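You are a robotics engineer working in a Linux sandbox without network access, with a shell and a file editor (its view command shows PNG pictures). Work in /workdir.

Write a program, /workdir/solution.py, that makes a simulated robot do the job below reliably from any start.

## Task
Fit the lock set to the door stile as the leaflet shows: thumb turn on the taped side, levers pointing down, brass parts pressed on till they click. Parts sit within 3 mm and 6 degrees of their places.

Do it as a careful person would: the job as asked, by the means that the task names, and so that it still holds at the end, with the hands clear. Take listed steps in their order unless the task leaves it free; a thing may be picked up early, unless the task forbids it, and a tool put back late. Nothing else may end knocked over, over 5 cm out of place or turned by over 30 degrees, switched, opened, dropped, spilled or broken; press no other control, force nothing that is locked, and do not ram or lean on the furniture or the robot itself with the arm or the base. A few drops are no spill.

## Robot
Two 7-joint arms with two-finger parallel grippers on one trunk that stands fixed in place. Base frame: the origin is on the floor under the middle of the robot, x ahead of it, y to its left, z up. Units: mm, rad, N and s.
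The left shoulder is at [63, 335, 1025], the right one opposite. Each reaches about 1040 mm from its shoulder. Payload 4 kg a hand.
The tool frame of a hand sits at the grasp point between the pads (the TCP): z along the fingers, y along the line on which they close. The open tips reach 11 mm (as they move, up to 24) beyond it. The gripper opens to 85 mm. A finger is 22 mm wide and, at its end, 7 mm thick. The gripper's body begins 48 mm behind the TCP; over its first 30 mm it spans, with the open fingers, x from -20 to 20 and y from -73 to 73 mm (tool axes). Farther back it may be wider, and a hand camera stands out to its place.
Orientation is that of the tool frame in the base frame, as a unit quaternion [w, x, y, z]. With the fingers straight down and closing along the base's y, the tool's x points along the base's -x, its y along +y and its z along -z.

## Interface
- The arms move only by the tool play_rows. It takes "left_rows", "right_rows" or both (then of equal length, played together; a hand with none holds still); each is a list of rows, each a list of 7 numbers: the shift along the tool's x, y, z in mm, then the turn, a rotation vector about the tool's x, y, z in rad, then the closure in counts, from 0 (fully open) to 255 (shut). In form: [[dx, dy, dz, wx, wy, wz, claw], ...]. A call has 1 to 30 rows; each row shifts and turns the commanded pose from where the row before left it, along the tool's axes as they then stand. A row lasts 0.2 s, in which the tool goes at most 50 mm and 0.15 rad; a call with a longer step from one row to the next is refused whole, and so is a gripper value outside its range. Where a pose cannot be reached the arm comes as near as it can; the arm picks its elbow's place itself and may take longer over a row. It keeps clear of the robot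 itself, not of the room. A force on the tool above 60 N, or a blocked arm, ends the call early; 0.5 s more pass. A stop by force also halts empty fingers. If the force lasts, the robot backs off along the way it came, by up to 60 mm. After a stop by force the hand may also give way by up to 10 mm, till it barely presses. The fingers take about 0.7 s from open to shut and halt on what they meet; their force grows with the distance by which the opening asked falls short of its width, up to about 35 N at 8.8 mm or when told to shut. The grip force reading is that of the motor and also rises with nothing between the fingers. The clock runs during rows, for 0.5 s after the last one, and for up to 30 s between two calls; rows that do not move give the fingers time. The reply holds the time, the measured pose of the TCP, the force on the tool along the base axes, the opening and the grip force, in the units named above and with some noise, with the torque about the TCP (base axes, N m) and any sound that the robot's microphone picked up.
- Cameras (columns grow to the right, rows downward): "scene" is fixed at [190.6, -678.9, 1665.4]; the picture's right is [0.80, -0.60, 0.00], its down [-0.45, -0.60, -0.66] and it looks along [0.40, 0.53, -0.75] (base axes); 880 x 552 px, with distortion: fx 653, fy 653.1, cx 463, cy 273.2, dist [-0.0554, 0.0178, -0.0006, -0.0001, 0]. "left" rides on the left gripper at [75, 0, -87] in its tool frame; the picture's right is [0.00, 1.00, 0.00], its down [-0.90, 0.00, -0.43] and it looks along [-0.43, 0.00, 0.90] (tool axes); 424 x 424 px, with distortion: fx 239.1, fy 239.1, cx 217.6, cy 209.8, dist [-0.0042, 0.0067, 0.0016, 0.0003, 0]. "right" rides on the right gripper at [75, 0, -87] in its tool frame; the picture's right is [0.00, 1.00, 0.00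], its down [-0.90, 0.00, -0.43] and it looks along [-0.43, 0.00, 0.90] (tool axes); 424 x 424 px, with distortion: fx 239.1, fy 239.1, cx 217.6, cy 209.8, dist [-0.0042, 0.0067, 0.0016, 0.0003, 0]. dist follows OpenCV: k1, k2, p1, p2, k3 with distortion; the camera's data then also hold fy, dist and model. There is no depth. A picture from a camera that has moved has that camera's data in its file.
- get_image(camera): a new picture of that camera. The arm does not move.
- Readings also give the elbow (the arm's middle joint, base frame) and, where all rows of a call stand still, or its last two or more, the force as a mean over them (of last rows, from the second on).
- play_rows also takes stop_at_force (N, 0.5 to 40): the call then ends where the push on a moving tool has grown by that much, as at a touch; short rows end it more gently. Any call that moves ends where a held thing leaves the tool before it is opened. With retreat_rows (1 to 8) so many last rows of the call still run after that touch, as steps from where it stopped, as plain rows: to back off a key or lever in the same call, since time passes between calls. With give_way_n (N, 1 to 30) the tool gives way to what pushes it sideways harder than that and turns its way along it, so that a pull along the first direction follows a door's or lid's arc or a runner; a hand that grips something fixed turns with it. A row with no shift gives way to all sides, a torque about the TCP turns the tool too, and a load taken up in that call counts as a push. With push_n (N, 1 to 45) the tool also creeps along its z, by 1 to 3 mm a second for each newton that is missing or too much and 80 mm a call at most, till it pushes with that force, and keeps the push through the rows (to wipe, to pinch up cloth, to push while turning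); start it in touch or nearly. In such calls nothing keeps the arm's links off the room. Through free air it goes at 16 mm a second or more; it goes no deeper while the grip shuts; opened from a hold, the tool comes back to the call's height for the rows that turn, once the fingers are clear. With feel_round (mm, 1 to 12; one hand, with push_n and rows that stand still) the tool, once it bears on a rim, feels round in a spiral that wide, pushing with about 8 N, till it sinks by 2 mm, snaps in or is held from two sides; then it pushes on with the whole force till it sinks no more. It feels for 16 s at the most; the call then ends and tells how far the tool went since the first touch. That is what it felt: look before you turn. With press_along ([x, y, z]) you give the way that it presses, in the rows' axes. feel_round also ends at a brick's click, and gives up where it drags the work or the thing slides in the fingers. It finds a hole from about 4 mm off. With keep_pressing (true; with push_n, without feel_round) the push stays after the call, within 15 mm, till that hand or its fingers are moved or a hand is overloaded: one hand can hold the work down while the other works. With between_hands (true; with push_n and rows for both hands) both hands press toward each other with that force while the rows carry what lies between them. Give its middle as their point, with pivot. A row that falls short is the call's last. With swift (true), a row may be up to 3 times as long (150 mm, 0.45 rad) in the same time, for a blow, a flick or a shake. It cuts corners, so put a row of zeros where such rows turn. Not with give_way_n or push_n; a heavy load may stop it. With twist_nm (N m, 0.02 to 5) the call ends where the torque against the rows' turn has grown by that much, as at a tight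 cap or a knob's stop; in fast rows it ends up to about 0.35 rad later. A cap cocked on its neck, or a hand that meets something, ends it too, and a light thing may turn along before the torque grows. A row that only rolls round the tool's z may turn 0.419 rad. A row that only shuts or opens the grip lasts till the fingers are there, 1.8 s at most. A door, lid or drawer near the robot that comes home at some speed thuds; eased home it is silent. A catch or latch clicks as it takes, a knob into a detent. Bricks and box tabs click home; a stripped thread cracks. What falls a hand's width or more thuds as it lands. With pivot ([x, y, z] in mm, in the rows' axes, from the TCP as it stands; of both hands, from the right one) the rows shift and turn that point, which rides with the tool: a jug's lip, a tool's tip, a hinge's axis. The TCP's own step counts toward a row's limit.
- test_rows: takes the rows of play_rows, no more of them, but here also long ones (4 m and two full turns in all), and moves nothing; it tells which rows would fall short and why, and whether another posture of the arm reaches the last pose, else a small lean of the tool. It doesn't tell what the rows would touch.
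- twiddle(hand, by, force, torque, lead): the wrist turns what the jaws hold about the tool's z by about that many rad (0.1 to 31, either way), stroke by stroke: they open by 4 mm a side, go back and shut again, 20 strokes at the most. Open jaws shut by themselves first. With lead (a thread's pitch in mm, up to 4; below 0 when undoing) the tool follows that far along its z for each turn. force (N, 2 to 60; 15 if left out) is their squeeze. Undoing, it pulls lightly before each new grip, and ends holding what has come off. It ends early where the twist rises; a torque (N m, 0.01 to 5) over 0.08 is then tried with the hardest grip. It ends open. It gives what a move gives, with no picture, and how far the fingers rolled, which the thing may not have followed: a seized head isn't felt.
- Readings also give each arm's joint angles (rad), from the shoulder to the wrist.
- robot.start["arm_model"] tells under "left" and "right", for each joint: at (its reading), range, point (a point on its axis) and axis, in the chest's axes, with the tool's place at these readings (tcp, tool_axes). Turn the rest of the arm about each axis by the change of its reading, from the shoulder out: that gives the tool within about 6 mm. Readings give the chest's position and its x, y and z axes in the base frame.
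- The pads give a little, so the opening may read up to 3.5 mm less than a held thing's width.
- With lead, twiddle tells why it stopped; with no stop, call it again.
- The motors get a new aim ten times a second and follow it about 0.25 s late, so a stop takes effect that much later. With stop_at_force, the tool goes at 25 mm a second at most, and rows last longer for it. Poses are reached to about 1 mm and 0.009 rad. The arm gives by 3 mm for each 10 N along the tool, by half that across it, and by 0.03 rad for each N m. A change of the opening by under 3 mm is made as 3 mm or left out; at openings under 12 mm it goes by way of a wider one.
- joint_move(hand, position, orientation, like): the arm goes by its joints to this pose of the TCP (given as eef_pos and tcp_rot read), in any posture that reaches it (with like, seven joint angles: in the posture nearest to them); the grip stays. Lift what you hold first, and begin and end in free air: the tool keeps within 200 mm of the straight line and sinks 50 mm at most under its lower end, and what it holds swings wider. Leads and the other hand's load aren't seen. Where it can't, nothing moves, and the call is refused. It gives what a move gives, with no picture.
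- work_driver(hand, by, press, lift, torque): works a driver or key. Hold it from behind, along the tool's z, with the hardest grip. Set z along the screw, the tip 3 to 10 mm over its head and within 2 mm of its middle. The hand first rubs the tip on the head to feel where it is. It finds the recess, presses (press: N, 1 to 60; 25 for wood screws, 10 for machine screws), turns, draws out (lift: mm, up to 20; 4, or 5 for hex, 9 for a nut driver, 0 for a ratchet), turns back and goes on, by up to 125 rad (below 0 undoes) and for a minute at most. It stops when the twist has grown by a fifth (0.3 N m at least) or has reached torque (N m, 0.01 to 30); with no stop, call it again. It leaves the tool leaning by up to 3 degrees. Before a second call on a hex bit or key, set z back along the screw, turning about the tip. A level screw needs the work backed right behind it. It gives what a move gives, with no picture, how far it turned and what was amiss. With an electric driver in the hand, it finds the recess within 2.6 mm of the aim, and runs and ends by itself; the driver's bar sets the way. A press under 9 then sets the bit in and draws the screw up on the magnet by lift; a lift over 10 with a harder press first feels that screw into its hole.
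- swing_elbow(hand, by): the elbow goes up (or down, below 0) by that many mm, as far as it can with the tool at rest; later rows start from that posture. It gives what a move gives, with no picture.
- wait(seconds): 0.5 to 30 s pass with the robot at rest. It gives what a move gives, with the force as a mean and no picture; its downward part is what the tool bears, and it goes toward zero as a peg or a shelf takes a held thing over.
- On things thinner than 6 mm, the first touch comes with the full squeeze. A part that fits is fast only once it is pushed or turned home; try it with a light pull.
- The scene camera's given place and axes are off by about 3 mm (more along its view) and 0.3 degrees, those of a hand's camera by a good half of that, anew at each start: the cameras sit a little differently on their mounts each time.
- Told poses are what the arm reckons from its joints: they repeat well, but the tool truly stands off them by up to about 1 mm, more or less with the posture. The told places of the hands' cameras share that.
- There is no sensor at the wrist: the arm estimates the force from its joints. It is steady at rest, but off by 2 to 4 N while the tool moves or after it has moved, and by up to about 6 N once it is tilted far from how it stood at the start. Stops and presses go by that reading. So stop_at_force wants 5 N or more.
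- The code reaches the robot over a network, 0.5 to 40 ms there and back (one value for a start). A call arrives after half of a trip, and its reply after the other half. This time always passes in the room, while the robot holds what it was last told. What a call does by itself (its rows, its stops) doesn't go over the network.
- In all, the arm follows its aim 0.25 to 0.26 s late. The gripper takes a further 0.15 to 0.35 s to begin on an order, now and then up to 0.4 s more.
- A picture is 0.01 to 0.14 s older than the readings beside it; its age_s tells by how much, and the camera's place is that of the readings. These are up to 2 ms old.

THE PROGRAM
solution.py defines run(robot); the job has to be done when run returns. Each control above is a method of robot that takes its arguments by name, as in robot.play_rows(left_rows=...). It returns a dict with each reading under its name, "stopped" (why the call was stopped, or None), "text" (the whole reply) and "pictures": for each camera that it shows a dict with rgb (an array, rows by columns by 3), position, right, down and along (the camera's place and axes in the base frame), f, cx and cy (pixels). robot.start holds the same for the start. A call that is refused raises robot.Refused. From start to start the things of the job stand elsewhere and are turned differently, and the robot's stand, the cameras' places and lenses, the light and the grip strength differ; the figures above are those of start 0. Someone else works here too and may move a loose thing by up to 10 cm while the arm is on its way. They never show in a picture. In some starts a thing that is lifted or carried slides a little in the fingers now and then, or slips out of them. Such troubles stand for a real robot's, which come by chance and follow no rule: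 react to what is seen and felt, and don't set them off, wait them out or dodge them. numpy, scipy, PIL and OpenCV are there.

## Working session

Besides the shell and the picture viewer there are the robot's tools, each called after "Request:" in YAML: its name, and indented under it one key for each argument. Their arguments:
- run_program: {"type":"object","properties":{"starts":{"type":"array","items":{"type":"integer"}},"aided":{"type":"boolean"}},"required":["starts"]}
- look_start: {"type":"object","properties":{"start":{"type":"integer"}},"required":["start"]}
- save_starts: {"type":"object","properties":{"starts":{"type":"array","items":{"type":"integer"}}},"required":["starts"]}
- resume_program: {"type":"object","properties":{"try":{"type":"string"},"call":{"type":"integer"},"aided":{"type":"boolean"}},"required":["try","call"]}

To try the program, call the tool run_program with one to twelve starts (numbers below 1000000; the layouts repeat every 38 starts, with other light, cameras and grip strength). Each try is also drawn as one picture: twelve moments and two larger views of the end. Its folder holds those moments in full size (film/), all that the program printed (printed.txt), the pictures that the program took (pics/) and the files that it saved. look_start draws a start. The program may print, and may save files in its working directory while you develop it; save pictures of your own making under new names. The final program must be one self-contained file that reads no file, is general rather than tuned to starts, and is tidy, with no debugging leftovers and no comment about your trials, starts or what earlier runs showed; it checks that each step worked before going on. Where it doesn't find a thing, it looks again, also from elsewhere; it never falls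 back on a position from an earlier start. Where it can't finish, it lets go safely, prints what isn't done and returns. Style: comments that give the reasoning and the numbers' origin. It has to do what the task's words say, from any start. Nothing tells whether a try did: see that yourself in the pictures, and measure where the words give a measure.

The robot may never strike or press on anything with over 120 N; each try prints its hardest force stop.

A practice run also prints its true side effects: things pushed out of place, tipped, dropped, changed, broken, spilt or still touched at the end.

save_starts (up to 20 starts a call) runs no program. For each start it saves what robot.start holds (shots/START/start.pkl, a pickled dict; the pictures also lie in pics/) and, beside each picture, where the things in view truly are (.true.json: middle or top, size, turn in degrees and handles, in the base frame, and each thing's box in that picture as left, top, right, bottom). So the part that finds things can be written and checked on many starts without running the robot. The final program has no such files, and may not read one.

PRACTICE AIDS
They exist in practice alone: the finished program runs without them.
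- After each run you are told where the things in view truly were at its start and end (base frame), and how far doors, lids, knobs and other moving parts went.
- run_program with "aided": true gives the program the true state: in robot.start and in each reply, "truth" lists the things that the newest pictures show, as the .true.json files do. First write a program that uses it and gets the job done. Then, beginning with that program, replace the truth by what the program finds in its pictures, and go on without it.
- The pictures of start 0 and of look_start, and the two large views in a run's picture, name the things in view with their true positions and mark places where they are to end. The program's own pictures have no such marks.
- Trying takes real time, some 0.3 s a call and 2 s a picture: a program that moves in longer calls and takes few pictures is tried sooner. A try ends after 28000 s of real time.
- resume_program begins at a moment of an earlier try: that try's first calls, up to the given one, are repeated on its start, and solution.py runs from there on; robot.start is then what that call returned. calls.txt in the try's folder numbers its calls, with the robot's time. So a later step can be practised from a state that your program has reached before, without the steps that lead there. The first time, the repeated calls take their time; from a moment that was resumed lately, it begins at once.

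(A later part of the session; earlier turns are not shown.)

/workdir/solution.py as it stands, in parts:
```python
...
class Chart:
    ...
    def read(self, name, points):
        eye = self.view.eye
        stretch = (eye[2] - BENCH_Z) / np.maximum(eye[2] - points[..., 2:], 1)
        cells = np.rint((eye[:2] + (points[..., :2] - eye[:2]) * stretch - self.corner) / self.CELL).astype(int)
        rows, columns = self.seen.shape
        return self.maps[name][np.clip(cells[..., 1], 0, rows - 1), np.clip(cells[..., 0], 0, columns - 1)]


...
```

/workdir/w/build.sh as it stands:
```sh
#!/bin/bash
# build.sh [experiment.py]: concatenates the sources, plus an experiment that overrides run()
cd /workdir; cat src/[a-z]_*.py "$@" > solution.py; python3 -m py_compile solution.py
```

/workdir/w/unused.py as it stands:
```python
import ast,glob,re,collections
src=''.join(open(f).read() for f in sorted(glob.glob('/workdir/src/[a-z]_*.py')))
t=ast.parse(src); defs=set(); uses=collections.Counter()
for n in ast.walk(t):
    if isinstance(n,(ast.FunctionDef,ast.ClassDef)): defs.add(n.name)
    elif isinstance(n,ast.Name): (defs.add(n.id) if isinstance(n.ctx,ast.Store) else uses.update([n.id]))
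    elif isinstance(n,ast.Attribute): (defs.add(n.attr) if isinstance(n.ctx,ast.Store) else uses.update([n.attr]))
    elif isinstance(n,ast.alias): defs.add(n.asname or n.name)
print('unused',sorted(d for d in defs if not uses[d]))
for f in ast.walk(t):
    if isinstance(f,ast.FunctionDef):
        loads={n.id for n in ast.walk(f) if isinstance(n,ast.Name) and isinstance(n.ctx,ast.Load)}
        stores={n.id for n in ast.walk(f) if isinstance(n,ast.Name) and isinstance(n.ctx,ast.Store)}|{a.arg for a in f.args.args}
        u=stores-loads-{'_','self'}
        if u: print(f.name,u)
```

```bash
cd /workdir; for s in 606 607 610 611; do echo == $s; grep -v "sight\|travel" runs/064_start$s/log.txt | awk '/DROP/{f=1} f' | grep -A1 "stand_up ->\|PRINT lock: [nt]" | grep -v "^--" | cut -c1-130 | grep -v " pick $"; grep -v "sight\|travel" runs/064_start$s/log.txt | awk '/stand_up ->/{f=1} f&&/refresh/{print; f=0}' | cut -c1-150; done
```

```text
== 606
  60   124   stand_up -> (array([651.2, 346.9, 821.3]), array([648.4, 348. , 740.4]))
  60   124  pick -> -
 108   207   stand_up -> (array([648.9, 346.9, 821.2]), array([646.3, 348.2, 740.2]))
 108   207  pick -> -
  64   131   refresh -> ('pic9', (array([650.9, 348.3, 739.5]), 0), [([652.0, 348.0, 791.0], -90.0, 0)])
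 112   214   refresh -> ('pic14', (array([648.6, 348.6, 739.7]), 0), [([650.0, 348.0, 791.0], -90.0, 0)])
== 607
  47   102  PRINT lock: no hand can get at it
  47   102  recover 
  60   135  PRINT lock: the fingers met something
  60   135  recover 
  66   153  PRINT lock: no hand can get at it
  66   153  recover 
  97   214   stand_up -> (array([575.8,  38.7, 820.6]), array([576.8,  38. , 739.6]))
  97   214  pick -> -
 127   270   stand_up -> (array([554.3,  37.1, 818.6]), array([555.9,  36.4, 737.6]))
 127   270  pick -> -
 102   226   refresh -> ('pic15', (array([613.1,  40.6, 741.8]), -88), [([616.0, 40.0, 750.0], -178.0, 87)])
 132   278   refresh -> ('pic18', (array([550.3,  35.7, 739.9]), -87), [([552.0, 36.0, 791.0], -177.0, 0)])
== 610
  53   131   stand_up -> (array([408.2,  57.5, 820.7]), array([407.9,  57.1, 739.7]))
  53   131  pick -> -
 102   227   stand_up -> (array([407.4,  56. , 820.6]), array([406.5,  55.5, 739.6]))
 102   227  pick -> -
  57   143   refresh -> ('pic9', (array([405. ,  56.8, 740.5]), 119), [([406.0, 56.0, 791.0], 29.0, 0)])
 107   240   refresh -> ('pic14', (array([402.2,  54.4, 740.2]), 118), [([404.0, 53.0, 791.0], 28.0, 0)])
== 611
  55   129   stand_up -> (array([298.3,  15.8, 819.7]), array([298.3,  15.9, 738.7]))
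  55   129  pick -> -
 110   252   stand_up -> (array([309.7,  46.9, 819.6]), array([310.7,  45.6, 738.6]))
 110   252  pick -> -
  61   137   refresh -> ('pic9', (array([294.1,  17.4, 740.2]), 88), [([294.0, 16.0, 791.0], -2.0, 0)])
 114   283   refresh -> ('pic14', None, [([202.0, 64.0, 56.0], -176.0, 87)])
```

```bash
cd /workdir; awk '$1>=96 && $1<=114' runs/064_start611/log.txt | grep -v "sight" | cut -c1-170; awk '$1>=84 && $1<=102' runs/064_start607/log.txt | grep -v "sight" | cut -c1-170
```

```text
  97   232   refresh -> ('pic13', (array([361. ,  17.8, 739.5]), -118), [([361.0, 19.0, 750.0], 151.0, 87)])
  99   237   creep -> False right at [384.3 -37.8 771.6] F[-1.  -0.2  1.4] w43.9
 105   243   grasp -> width 32.0 F[-1.2  0.6  0. ] off [ 0.2  0.  -0.5] [ 0. -0.  0.]
 105   243   stand_up 
 108   249    creep -> True right at [285.3  17.1 856.7] F[-0.4  1.  -1.5] w32.0
 110   252    # right play_rows thud None
 110   252   stand_up -> (array([309.7,  46.9, 819.6]), array([310.7,  45.6, 738.6]))
 110   252  pick -> -
 110   252  pick 
 110   252   pick -> 15.8 left #0 z[ 0.1  0.2 -1. ]
 111   267   travel -> right [ 380. -390. 1150.] q[-1.4  0.2 -1.5  1.5  0.2  1.6  2.5]
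 112   282   travel -> left [274. -13. 964.] q[ 1.2  0.4  0.   1.7  0.2  1.2 -2.3]
 114   283   refresh -> ('pic14', None, [([202.0, 64.0, 56.0], -176.0, 87)])
 114   283  PRINT lock: it isn't where it was seen
 114   283  recover 
  92   205   grasp -> width 32.0 F[-0.6  2.4  2.2] off [-0.5  0.   0.6] [ 0.  -0.1  0. ]
  92   205   stand_up 
  95   211    creep -> False left at [571.4  -0.6 853.6] F[0.4 0.9 3.4] w32.0
  97   214   stand_up -> (array([575.8,  38.7, 820.6]), array([576.8,  38. , 739.6]))
  97   214  pick -> -
  97   214  pick 
  97   214   pick -> 1.0 left #11 z[ 0.  -0.6 -0.8]
 100   225   travel -> left [573.  79. 946.] q[-0.4  0.8 -1.   1.5  0.1  0.8  1.2]
 102   226   refresh -> ('pic15', (array([613.1,  40.6, 741.8]), -88), [([616.0, 40.0, 750.0], -178.0, 87)])
 102   226  pick -> -
 102   226  pick 
 102   226   pick -> 10.5 left #17 z[ 0.2 -0.  -1. ]
```

```bash
cd /workdir; w/build.sh; python w/unused.py; awk 'length>130' solution.py | wc -l; awk '{ if (length>m) m=length } END {print m}' solution.py; cd w; (OMP_NUM_THREADS=1 timeout 200 python mock.py 5 17 > o0.txt 2>&1 & OMP_NUM_THREADS=1 timeout 200 python mock.py 9 30 > o1.txt 2>&1; wait); tail -n 8 o0.txt o1.txt | cut -c1-220
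```

```text
unused ['_', '__init__', 'run']
edges {'i', 'eye'}
hides {'grow', 'eye'}
edges {'eye'}
edges {'eye'}
0
128
==> o0.txt <==
5 sim 939 cpu 36 lo:350/30/15 sh:155/16/0 fa:280/9/4 in:137/9/5 th:192/9/0 ro:310/32/17 le:145/45/1
17 sim 913 cpu 37 lo:349/25/16 sh:148/9/0 fa:278/18/3 in:159/9/0 th:147/18/0 ro:162/36/0 le:148/42/9

==> o1.txt <==
9 sim 970 cpu 38 lo:349/31/16 sh:146/18/1 fa:278/15/5 in:157/10/0 th:150/18/0 ro:182/29/12 le:262/40/22
30 sim 977 cpu 39 lo:349/33/17 sh:146/18/13 fa:278/10/2 in:154/13/1 th:161/21/2 ro:178/22/16 le:200/46/1
```

```bash
cd /workdir; ls; wc -l solution.py; cat src/[a-z]_*.py | diff - solution.py && echo same; python -c "import ast;ast.parse(open('solution.py').read())"
```

```text
__pycache__
pics
runs
shots
solution.py
src
src_bak10
src_bak11
src_bak13
src_bak14
src_bak8
src_bak9
start0
w
2478 solution.py
same
```

Request:
run_program:
  starts: [613,614,615,616,617,618,619,620,621,622,623,624]
  aided: false

```text
start 613: the program ran to its end; ended at 1202 s after 768 calls; force stops 0; side effects: none; picture: runs/065_start613/film.png
truly, at the start (base frame, mm): mortise lock middle [694.0, 382.0, 799.0], turned -57.0 degrees; long spindle middle [646.0, -396.0, 764.0], turned -109.0 degrees; short spindle middle [590.0, -376.0, 763.0], turned -109.0 degrees; lock faceplate middle [703.0, -416.0, 761.0], turned -19.0 degrees; lever rose middle [441.0, 56.0, 745.0], turned -131.0 degrees; lever rose middle [595.0, 84.0, 745.0], turned 12.0 degrees; red indicator middle [473.0, 189.0, 750.0], turned -153.0 degrees; thumb turn middle [806.0, -55.0, 758.0], turned -34.0 degrees; door lever middle [664.0, 214.0, 749.0], turned -147.0 degrees; door lever middle [630.0, -230.0, 749.0], turned 148.0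 degrees
truly, at the end (base frame, mm): mortise lock middle [620.0, 0.0, 887.0], turned -90.0 degrees; lock faceplate middle [620.0, 0.0, 919.0], turned -90.0 degrees; lever rose middle [581.0, -27.0, 863.0], turned 180.0 degrees; lever rose middle [581.0, 27.0, 863.0], turned 0.0 degrees; red indicator middle [659.0, 33.0, 863.0], turned -180.0 degrees; thumb turn middle [659.0, -41.0, 863.0], turned -4.0 degrees; door lever middle [581.0, 61.0, 818.0], turned -2.0 degrees; door lever middle [582.0, -61.0, 818.0], turned 0.0 degrees
The lock set is fitted.

start 614: the program ran to its end; ended at 1455 s after 892 calls; force stops 0; side effects: none; picture: runs/065_start614/film.png
truly, at the start (base frame, mm): mortise lock middle [690.0, 222.0, 799.0], turned -87.0 degrees; long spindle middle [598.0, -458.0, 764.0], turned -75.0 degrees; short spindle middle [540.0, -474.0, 763.0], turned -75.0 degrees; lock faceplate middle [655.0, -442.0, 761.0], turned 15.0 degrees; lever rose middle [899.0, 77.0, 745.0], turned 148.0 degrees; lever rose middle [798.0, -1.0, 745.0], turned -40.0 degrees; red indicator middle [480.0, -60.0, 750.0], turned -85.0 degrees; thumb turn middle [553.0, -199.0, 758.0], turned -45.0 degrees; door lever middle [602.0, 121.0, 749.0], turned 154.0 degrees; door lever middle [681.0, -195.0, 749.0], turned -167.0 degrees; lock holder middle [690.0, 222.0, 760.0], turned -87.0 degrees
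truly, at the end (base frame, mm): mortise lock middle [670.0, -100.0, 887.0], turned -90.0 degrees; long spindle middle [631.0, -100.0, 863.0], turned 90.0 degrees; lock faceplate middle [670.0, -100.0, 919.0], turned -90.0 degrees; lever rose middle [631.0, -73.0, 863.0], turned 180.0 degrees; lever rose middle [631.0, -127.0, 863.0], turned 180.0 degrees; red indicator middle [709.0, -67.0, 863.0], turned -180.0 degrees; thumb turn middle [709.0, -141.0, 863.0], turned -7.0 degrees; door lever middle [631.0, -39.0, 818.0], turned -2.0 degrees; door lever middle [631.0, -161.0, 818.0], turned 5.0 degrees
right rose: it slipped out of the fingers
left lever: it slipped out of the fingers
left lever: no hand can get at it
left lever: the taking hand met something
left lever: the fingers shut to 20 mm, not to 19
The lock set is fitted.

start 615: the program ran to its end; ended at 1272 s after 798 calls; force stops 0; side effects: none; picture: runs/065_start615/film.png
truly, at the start (base frame, mm): mortise lock middle [694.0, 394.0, 799.0], turned -120.0 degrees; long spindle middle [591.0, -377.0, 764.0], turned -109.0 degrees; short spindle middle [534.0, -358.0, 763.0], turned -109.0 degrees; lock faceplate middle [648.0, -396.0, 761.0], turned -19.0 degrees; lever rose middle [704.0, 252.0, 745.0], turned 88.0 degrees; lever rose middle [654.0, 120.0, 745.0], turned 3.0 degrees; red indicator middle [501.0, 136.0, 750.0], turned 98.0 degrees; thumb turn middle [446.0, -377.0, 758.0], turned 83.0 degrees; door lever middle [589.0, 243.0, 749.0], turned -171.0 degrees; door lever middle [608.0, -184.0, 749.0], turned 160.0 degrees
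truly, at the end (base frame, mm): mortise lock middle [620.0, 0.0, 887.0], turned -90.0 degrees; long spindle middle [581.0, 0.0, 863.0], turned 90.0 degrees; lock faceplate middle [620.0, 0.0, 919.0], turned -90.0 degrees; lever rose middle [581.0, 27.0, 863.0], turned 180.0 degrees; lever rose middle [581.0, -27.0, 863.0], turned 0.0 degrees; red indicator middle [659.0, 33.0, 863.0], turned 0.0 degrees; thumb turn middle [659.0, -41.0, 863.0], turned -2.0 degrees; door lever middle [580.0, 61.0, 818.0], turned -179.0 degrees; door lever middle [581.0, -61.0, 818.0], turned 1.0 degrees
short spindle: it slipped out of the fingers
right rose: it slipped out of the fingers
left rose: it slipped out of the fingers
The lock set is fitted.

start 616: the program ran to its end; ended at 407 s after 206 calls; force stops 0; side effects: none; picture: runs/065_start616/film.png
truly, at the start (base frame, mm): mortise lock middle [676.0, 389.0, 799.0], turned -93.0 degrees; long spindle middle [709.0, -290.0, 764.0], turned -107.0 degrees; short spindle middle [652.0, -273.0, 763.0], turned -107.0 degrees; lock faceplate middle [767.0, -308.0, 761.0], turned -17.0 degrees; lever rose middle [468.0, 302.0, 745.0], turned 93.0 degrees; lever rose middle [471.0, -97.0, 745.0], turned -177.0 degrees; red indicator middle [566.0, 311.0, 750.0], turned -5.0 degrees; thumb turn middle [547.0, -228.0, 758.0], turned 13.0 degrees; door lever middle [530.0, 216.0, 749.0], turned 166.0 degrees; door lever middle [587.0, -53.0, 749.0], turned -158.0 degrees
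truly, at the end (base frame, mm): mortise lock middle [670.0, 50.0, 887.0], turned -90.0 degrees; long spindle middle [709.0, -290.0, 764.0], turned -107.0 degrees; short spindle middle [709.0, 49.0, 863.0], turned -90.0 degrees; lock faceplate middle [767.0, -308.0, 761.0], turned -17.0 degrees; lever rose middle [468.0, 302.0, 745.0], turned 93.0 degrees; lever rose middle [471.0, -97.0, 745.0], turned -177.0 degrees; red indicator middle [566.0, 311.0, 750.0], turned -5.0 degrees; thumb turn middle [547.0, -228.0, 758.0], turned 13.0 degrees; door lever middle [530.0, 216.0, 749.0], turned 166.0 degrees; door lever middle [587.0, -53.0, 749.0], turned -158.0 degrees
short spindle: it wasn't found
Stopped: the short spindle couldn't be fitted
Not done: long spindle, short spindle, faceplate, indicator, thumb turn, right rose, left rose, right lever, left lever

start 617: the program ran to its end; ended at 1285 s after 775 calls; force stops 0; side effects: none; picture: runs/065_start617/film.png
truly, at the start (base frame, mm): mortise lock middle [600.0, 284.0, 799.0], turned -91.0 degrees; long spindle middle [472.0, -418.0, 764.0], turned -90.0 degrees; short spindle middle [412.0, -418.0, 763.0], turned -90.0 degrees; lock faceplate middle [532.0, -419.0, 761.0], turned 0.0 degrees; lever rose middle [655.0, 15.0, 745.0], turned 68.0 degrees; lever rose middle [330.0, -435.0, 745.0], turned 133.0 degrees; red indicator middle [548.0, 122.0, 750.0], turned -114.0 degrees; thumb turn middle [559.0, -186.0, 758.0], turned -123.0 degrees; door lever middle [389.0, 120.0, 749.0], turned -151.0 degrees; door lever middle [385.0, -185.0, 749.0], turned 147.0 degrees; lock holder middle [600.0, 284.0, 760.0], turned -91.0 degrees; parts rest middle [477.0, -418.0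, 750.0], turned -90.0 degrees
truly, at the end (base frame, mm): lock faceplate middle [520.0, -100.0, 919.0], turned -90.0 degrees; lever rose middle [481.0, -73.0, 863.0], turned 180.0 degrees; lever rose middle [481.0, -127.0, 863.0], turned 180.0 degrees; red indicator middle [559.0, -67.0, 863.0], turned 0.0 degrees; thumb turn middle [559.0, -141.0, 863.0], turned -164.0 degrees; door lever middle [481.0, -39.0, 818.0], turned -179.0 degrees; door lever middle [481.0, -161.0, 818.0], turned 179.0 degrees; parts rest middle [476.0, -418.0, 750.0], turned -90.0 degrees
left lever: it slipped out of the fingers
The lock set is fitted.

start 618: the program ran to its end; ended at 1263 s after 789 calls; force stops 0; side effects: none; picture: runs/065_start618/film.png
truly, at the start (base frame, mm): mortise lock middle [528.0, 301.0, 799.0], turned -93.0 degrees; long spindle middle [569.0, -318.0, 764.0], turned -89.0 degrees; short spindle middle [509.0, -319.0, 763.0], turned -89.0 degrees; lock faceplate middle [629.0, -316.0, 761.0], turned 1.0 degrees; lever rose middle [638.0, 91.0, 745.0], turned -56.0 degrees; lever rose middle [557.0, 98.0, 745.0], turned 78.0 degrees; red indicator middle [405.0, 204.0, 750.0], turned 166.0 degrees; thumb turn middle [395.0, -316.0, 758.0], turned -112.0 degrees; door lever middle [408.0, 116.0, 749.0], turned -169.0 degrees; door lever middle [457.0, -136.0, 749.0], turned 168.0 degrees; lock holder middle [528.0, 301.0, 760.0], turned -93.0 degrees; parts rest middle [574.0, -318.0, 750.0], turned -89.0 degrees
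truly, at the end (base frame, mm): mortise lock middle [570.0, 1.0, 887.0], turned -90.0 degrees; long spindle middle [531.0, -1.0, 863.0], turned 90.0 degrees; lock faceplate middle [570.0, 1.0, 919.0], turned -90.0 degrees; lever rose middle [531.0, -27.0, 863.0], turned 0.0 degrees; lever rose middle [531.0, 27.0, 863.0], turned 0.0 degrees; red indicator middle [609.0, 33.0, 863.0], turned -180.0 degrees; thumb turn middle [609.0, -40.0, 863.0], turned 177.0 degrees; door lever middle [531.0, 61.0, 818.0], turned -175.0 degrees; door lever middle [531.0, -60.0, 818.0], turned 5.0 degrees; lock holder middle [528.0, 304.0, 760.0], turned -92.0 degrees
lock: it slipped out of the fingers
The lock set is fitted.

start 619: the program ran to its end; ended at 1146 s after 725 calls; force stops 0; side effects: none; picture: runs/065_start619/film.png
truly, at the start (base frame, mm): mortise lock middle [597.0, 402.0, 799.0], turned -90.0 degrees; long spindle middle [494.0, -334.0, 764.0], turned -108.0 degrees; short spindle middle [437.0, -315.0, 763.0], turned -108.0 degrees; lock faceplate middle [551.0, -352.0, 761.0], turned -18.0 degrees; lever rose middle [632.0, 165.0, 745.0], turned 157.0 degrees; lever rose middle [395.0, -134.0, 745.0], turned -20.0 degrees; red indicator middle [759.0, 272.0, 750.0], turned 125.0 degrees; thumb turn middle [356.0, 94.0, 758.0], turned 106.0 degrees; door lever middle [602.0, 287.0, 749.0], turned -145.0 degrees; door lever middle [519.0, -79.0, 749.0], turned 174.0 degrees; lock holder middle [597.0, 402.0, 760.0], turned -90.0 degrees
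truly, at the end (base frame, mm): mortise lock middle [570.0, 50.0, 887.0], turned -90.0 degrees; long spindle middle [531.0, 51.0, 863.0], turned 90.0 degrees; lock faceplate middle [570.0, 50.0, 919.0], turned -90.0 degrees; lever rose middle [531.0, 77.0, 863.0], turned 0.0 degrees; lever rose middle [531.0, 23.0, 863.0], turned 0.0 degrees; red indicator middle [609.0, 83.0, 863.0], turned 0.0 degrees; thumb turn middle [609.0, 9.0, 863.0], turned -175.0 degrees; door lever middle [530.0, 111.0, 818.0], turned -180.0 degrees; door lever middle [531.0, -11.0, 818.0], turned 1.0 degrees; parts rest middle [499.0, -335.0, 750.0], turned -108.0 degrees; lock holder middle [597.0, 401.0, 760.0], turned -90.0 degrees
The lock set is fitted.

start 620: the program ran to its end; ended at 1154 s after 731 calls; force stops 0; side effects: none; picture: runs/065_start620/film.png
truly, at the start (base frame, mm): mortise lock middle [737.0, 359.0, 799.0], turned -105.0 degrees; long spindle middle [552.0, -403.0, 764.0], turned -109.0 degrees; short spindle middle [495.0, -384.0, 763.0], turned -109.0 degrees; lock faceplate middle [609.0, -422.0, 761.0], turned -19.0 degrees; lever rose middle [467.0, 202.0, 745.0], turned 64.0 degrees; lever rose middle [420.0, -176.0, 745.0], turned 165.0 degrees; red indicator middle [629.0, 248.0, 750.0], turned 53.0 degrees; thumb turn middle [437.0, -78.0, 758.0], turned 144.0 degrees; door lever middle [596.0, 143.0, 749.0], turned 171.0 degrees; door lever middle [614.0, -99.0, 749.0], turned -166.0 degrees
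truly, at the end (base frame, mm): mortise lock middle [620.0, 0.0, 887.0], turned -90.0 degrees; long spindle middle [581.0, -3.0, 863.0], turned 90.0 degrees; lock faceplate middle [620.0, 0.0, 919.0], turned -90.0 degrees; lever rose middle [581.0, 27.0, 863.0], turned 180.0 degrees; lever rose middle [581.0, -27.0, 863.0], turned 180.0 degrees; red indicator middle [659.0, 33.0, 863.0], turned 0.0 degrees; thumb turn middle [659.0, -41.0, 863.0], turned -178.0 degrees; door lever middle [582.0, 61.0, 818.0], turned 0.0 degrees; door lever middle [580.0, -61.0, 818.0], turned 179.0 degrees; parts rest middle [557.0, -405.0, 750.0], turned -109.0 degrees
The lock set is fitted.

start 621: the program ran to its end; ended at 1208 s after 750 calls; force stops 0; side effects: none; picture: runs/065_start621/film.png
truly, at the start (base frame, mm): mortise lock middle [647.0, 294.0, 799.0], turned -112.0 degrees; long spindle middle [601.0, -495.0, 764.0], turned -116.0 degrees; short spindle middle [547.0, -468.0, 763.0], turned -116.0 degrees; lock faceplate middle [654.0, -521.0, 761.0], turned -26.0 degrees; lever rose middle [499.0, -54.0, 745.0], turned 106.0 degrees; lever rose middle [596.0, -256.0, 745.0], turned 37.0 degrees; red indicator middle [532.0, 119.0, 750.0], turned -15.0 degrees; thumb turn middle [563.0, -366.0, 758.0], turned -167.0 degrees; door lever middle [698.0, 86.0, 749.0], turned 152.0 degrees; door lever middle [707.0, -280.0, 749.0], turned -169.0 degrees
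truly, at the end (base frame, mm): mortise lock middle [670.0, -100.0, 887.0], turned -90.0 degrees; lock faceplate middle [670.0, -100.0, 919.0], turned -90.0 degrees; lever rose middle [631.0, -73.0, 863.0], turned 0.0 degrees; lever rose middle [631.0, -127.0, 863.0], turned -180.0 degrees; red indicator middle [709.0, -67.0, 863.0], turned 180.0 degrees; thumb turn middle [709.0, -141.0, 863.0], turned 178.0 degrees; door lever middle [631.0, -39.0, 818.0], turned -179.0 degrees; door lever middle [631.0, -161.0, 818.0], turned 1.0 degrees
The lock set is fitted.

start 622: the program ran to its end; ended at 1483 s after 923 calls; force stops 0; side effects: none; picture: runs/065_start622/film.png
truly, at the start (base frame, mm): mortise lock middle [678.0, 357.0, 799.0], turned -60.0 degrees; long spindle middle [548.0, -460.0, 764.0], turned -82.0 degrees; short spindle middle [488.0, -468.0, 763.0], turned -82.0 degrees; lock faceplate middle [607.0, -451.0, 761.0], turned 8.0 degrees; lever rose middle [656.0, 180.0, 745.0], turned -79.0 degrees; lever rose middle [476.0, -158.0, 745.0], turned 28.0 degrees; red indicator middle [487.0, 305.0, 750.0], turned 26.0 degrees; thumb turn middle [429.0, -272.0, 758.0], turned 110.0 degrees; door lever middle [586.0, 39.0, 749.0], turned -144.0 degrees; door lever middle [620.0, -163.0, 749.0], turned -171.0 degrees
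truly, at the end (base frame, mm): mortise lock middle [570.0, -50.0, 887.0], turned -90.0 degrees; long spindle middle [531.0, -51.0, 863.0], turned 90.0 degrees; lock faceplate middle [570.0, -50.0, 919.0], turned -90.0 degrees; lever rose middle [531.0, -23.0, 863.0], turned -180.0 degrees; lever rose middle [531.0, -77.0, 863.0], turned 180.0 degrees; red indicator middle [609.0, -17.0, 863.0], turned 0.0 degrees; thumb turn middle [609.0, -91.0, 863.0], turned 4.0 degrees; door lever middle [531.0, 11.0, 818.0], turned -179.0 degrees; door lever middle [531.0, -111.0, 818.0], turned 151.0 degrees; parts rest middle [553.0, -459.0, 750.0], turned -82.0 degrees
short spindle: it slipped out of the fingers
thumb turn: it slipped out of the fingers
left rose: it slipped out of the fingers
right lever: it slipped out of the fingers
The lock set is fitted.

start 623: the program ran to its end; ended at 1283 s after 772 calls; force stops 0; side effects: none; picture: runs/065_start623/film.png
truly, at the start (base frame, mm): mortise lock middle [561.0, 515.0, 799.0], turned -92.0 degrees; long spindle middle [576.0, -239.0, 764.0], turned -74.0 degrees; short spindle middle [518.0, -255.0, 763.0], turned -74.0 degrees; lock faceplate middle [633.0, -223.0, 761.0], turned 16.0 degrees; lever rose middle [387.0, 230.0, 745.0], turned -169.0 degrees; lever rose middle [621.0, 240.0, 745.0], turned -126.0 degrees; red indicator middle [601.0, 378.0, 750.0], turned -144.0 degrees; thumb turn middle [615.0, -19.0, 758.0], turned 77.0 degrees; door lever middle [492.0, 284.0, 749.0], turned 176.0 degrees; door lever middle [512.0, -71.0, 749.0], turned 165.0 degrees; parts rest middle [580.0, -237.0, 750.0], turned -74.0 degrees
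truly, at the end (base frame, mm): mortise lock middle [570.0, 100.0, 887.0], turned -90.0 degrees; lock faceplate middle [570.0, 100.0, 919.0], turned -90.0 degrees; lever rose middle [531.0, 73.0, 863.0], turned 0.0 degrees; lever rose middle [531.0, 127.0, 863.0], turned -180.0 degrees; red indicator middle [609.0, 133.0, 863.0], turned -180.0 degrees; thumb turn middle [609.0, 59.0, 863.0], turned 36.0 degrees; door lever middle [531.0, 161.0, 818.0], turned -176.0 degrees; door lever middle [532.0, 39.0, 818.0], turned 0.0 degrees; lock holder middle [561.0, 515.0, 760.0], turned -92.0 degrees
left lever: the right arm finds no clear way to [510. 320. 880.]
The lock set is fitted.

start 624: the program ran to its end; ended at 1158 s after 711 calls; force stops 0; side effects: none; picture: runs/065_start624/film.png
truly, at the start (base frame, mm): mortise lock middle [648.0, 383.0, 799.0], turned -63.0 degrees; long spindle middle [564.0, -348.0, 764.0], turned -102.0 degrees; short spindle middle [505.0, -335.0, 763.0], turned -102.0 degrees; lock faceplate middle [623.0, -360.0, 761.0], turned -12.0 degrees; lever rose middle [481.0, 413.0, 745.0], turned 114.0 degrees; lever rose middle [383.0, -19.0, 745.0], turned -164.0 degrees; red indicator middle [708.0, 188.0, 750.0], turned 61.0 degrees; thumb turn middle [410.0, 122.0, 758.0], turned 1.0 degrees; door lever middle [516.0, 155.0, 749.0], turned 145.0 degrees; door lever middle [493.0, -142.0, 749.0], turned 161.0 degrees
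truly, at the end (base frame, mm): mortise lock middle [570.0, 50.0, 887.0], turned -90.0 degrees; lock faceplate middle [570.0, 50.0, 919.0], turned -90.0 degrees; lever rose middle [531.0, 77.0, 863.0], turned 0.0 degrees; lever rose middle [531.0, 23.0, 863.0], turned -180.0 degrees; red indicator middle [609.0, 83.0, 863.0], turned 180.0 degrees; thumb turn middle [609.0, 9.0, 863.0], turned 179.0 degrees; door lever middle [531.0, 111.0, 818.0], turned -1.0 degrees; door lever middle [531.0, -11.0, 818.0], turned 2.0 degrees; parts rest middle [569.0, -349.0, 750.0], turned -102.0 degrees
The lock set is fitted.
```

```bash
cd /workdir; ls runs/065_start616 runs/065_start616/pics | head -80; cat runs/065_start616/printed.txt; tail -30 runs/065_start616/calls.txt
```

```text
runs/065_start616:
calls.txt
film
film.png
pics
printed.txt
solution.py

runs/065_start616/pics:
000_left.json
000_left.png
000_right.json
000_right.png
000_scene.json
000_scene.png
004_left.json
004_left.png
008_right.json
008_right.png
009_scene.json
009_scene.png
015_left.json
015_left.png
020_left.json
020_left.png
038_left.json
038_left.png
045_left.json
045_left.png
048_right.json
048_right.png
051_left.json
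051_left.png
053_right.json
053_right.png
075_right.json
075_right.png
082_right.json
082_right.png
086_right.json
086_right.png
098_right.json
098_right.png
107_right.json
107_right.png
109_left.json
109_left.png
113_right.json
113_right.png
115_left.json
115_left.png
135_right.json
135_right.png
146_left.json
146_left.png
150_left.json
150_left.png
154_left.json
154_left.png
159_left.json
159_left.png
162_left.json
162_left.png
166_left.json
166_left.png
169_left.json
169_left.png
172_left.json
172_left.png
177_right.json
177_right.png
182_right.json
182_right.png
185_right.json
185_right.png
189_left.json
189_left.png
192_left.json
192_left.png
195_right.json
short spindle: it wasn't found
Stopped: the short spindle couldn't be fitted
Not done: long spindle, short spindle, faceplate, indicator, thumb turn, right rose, left rose, right lever, left lever
177 323.1 s play_rows
178 323.1 s get_image
179 327.0 s joint_move
180 327.9 s play_rows
181 327.9 s get_image
182 336.8 s joint_move
183 337.7 s play_rows
184 337.7 s get_image
185 352.6 s joint_move
186 354.8 s joint_move
187 355.7 s play_rows
188 355.7 s get_image
189 359.7 s joint_move
190 360.6 s play_rows
191 360.6 s get_image
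192 367.8 s joint_move
193 368.7 s play_rows
194 368.7 s get_image
195 372.7 s joint_move
196 373.6 s play_rows
197 373.6 s get_image
198 377.2 s joint_move
199 378.1 s play_rows
200 378.1 s get_image
201 385.4 s joint_move
202 386.3 s play_rows
203 386.3 s get_image
204 388.7 s play_rows
205 393.5 s joint_move
206 406.7 s joint_move
```

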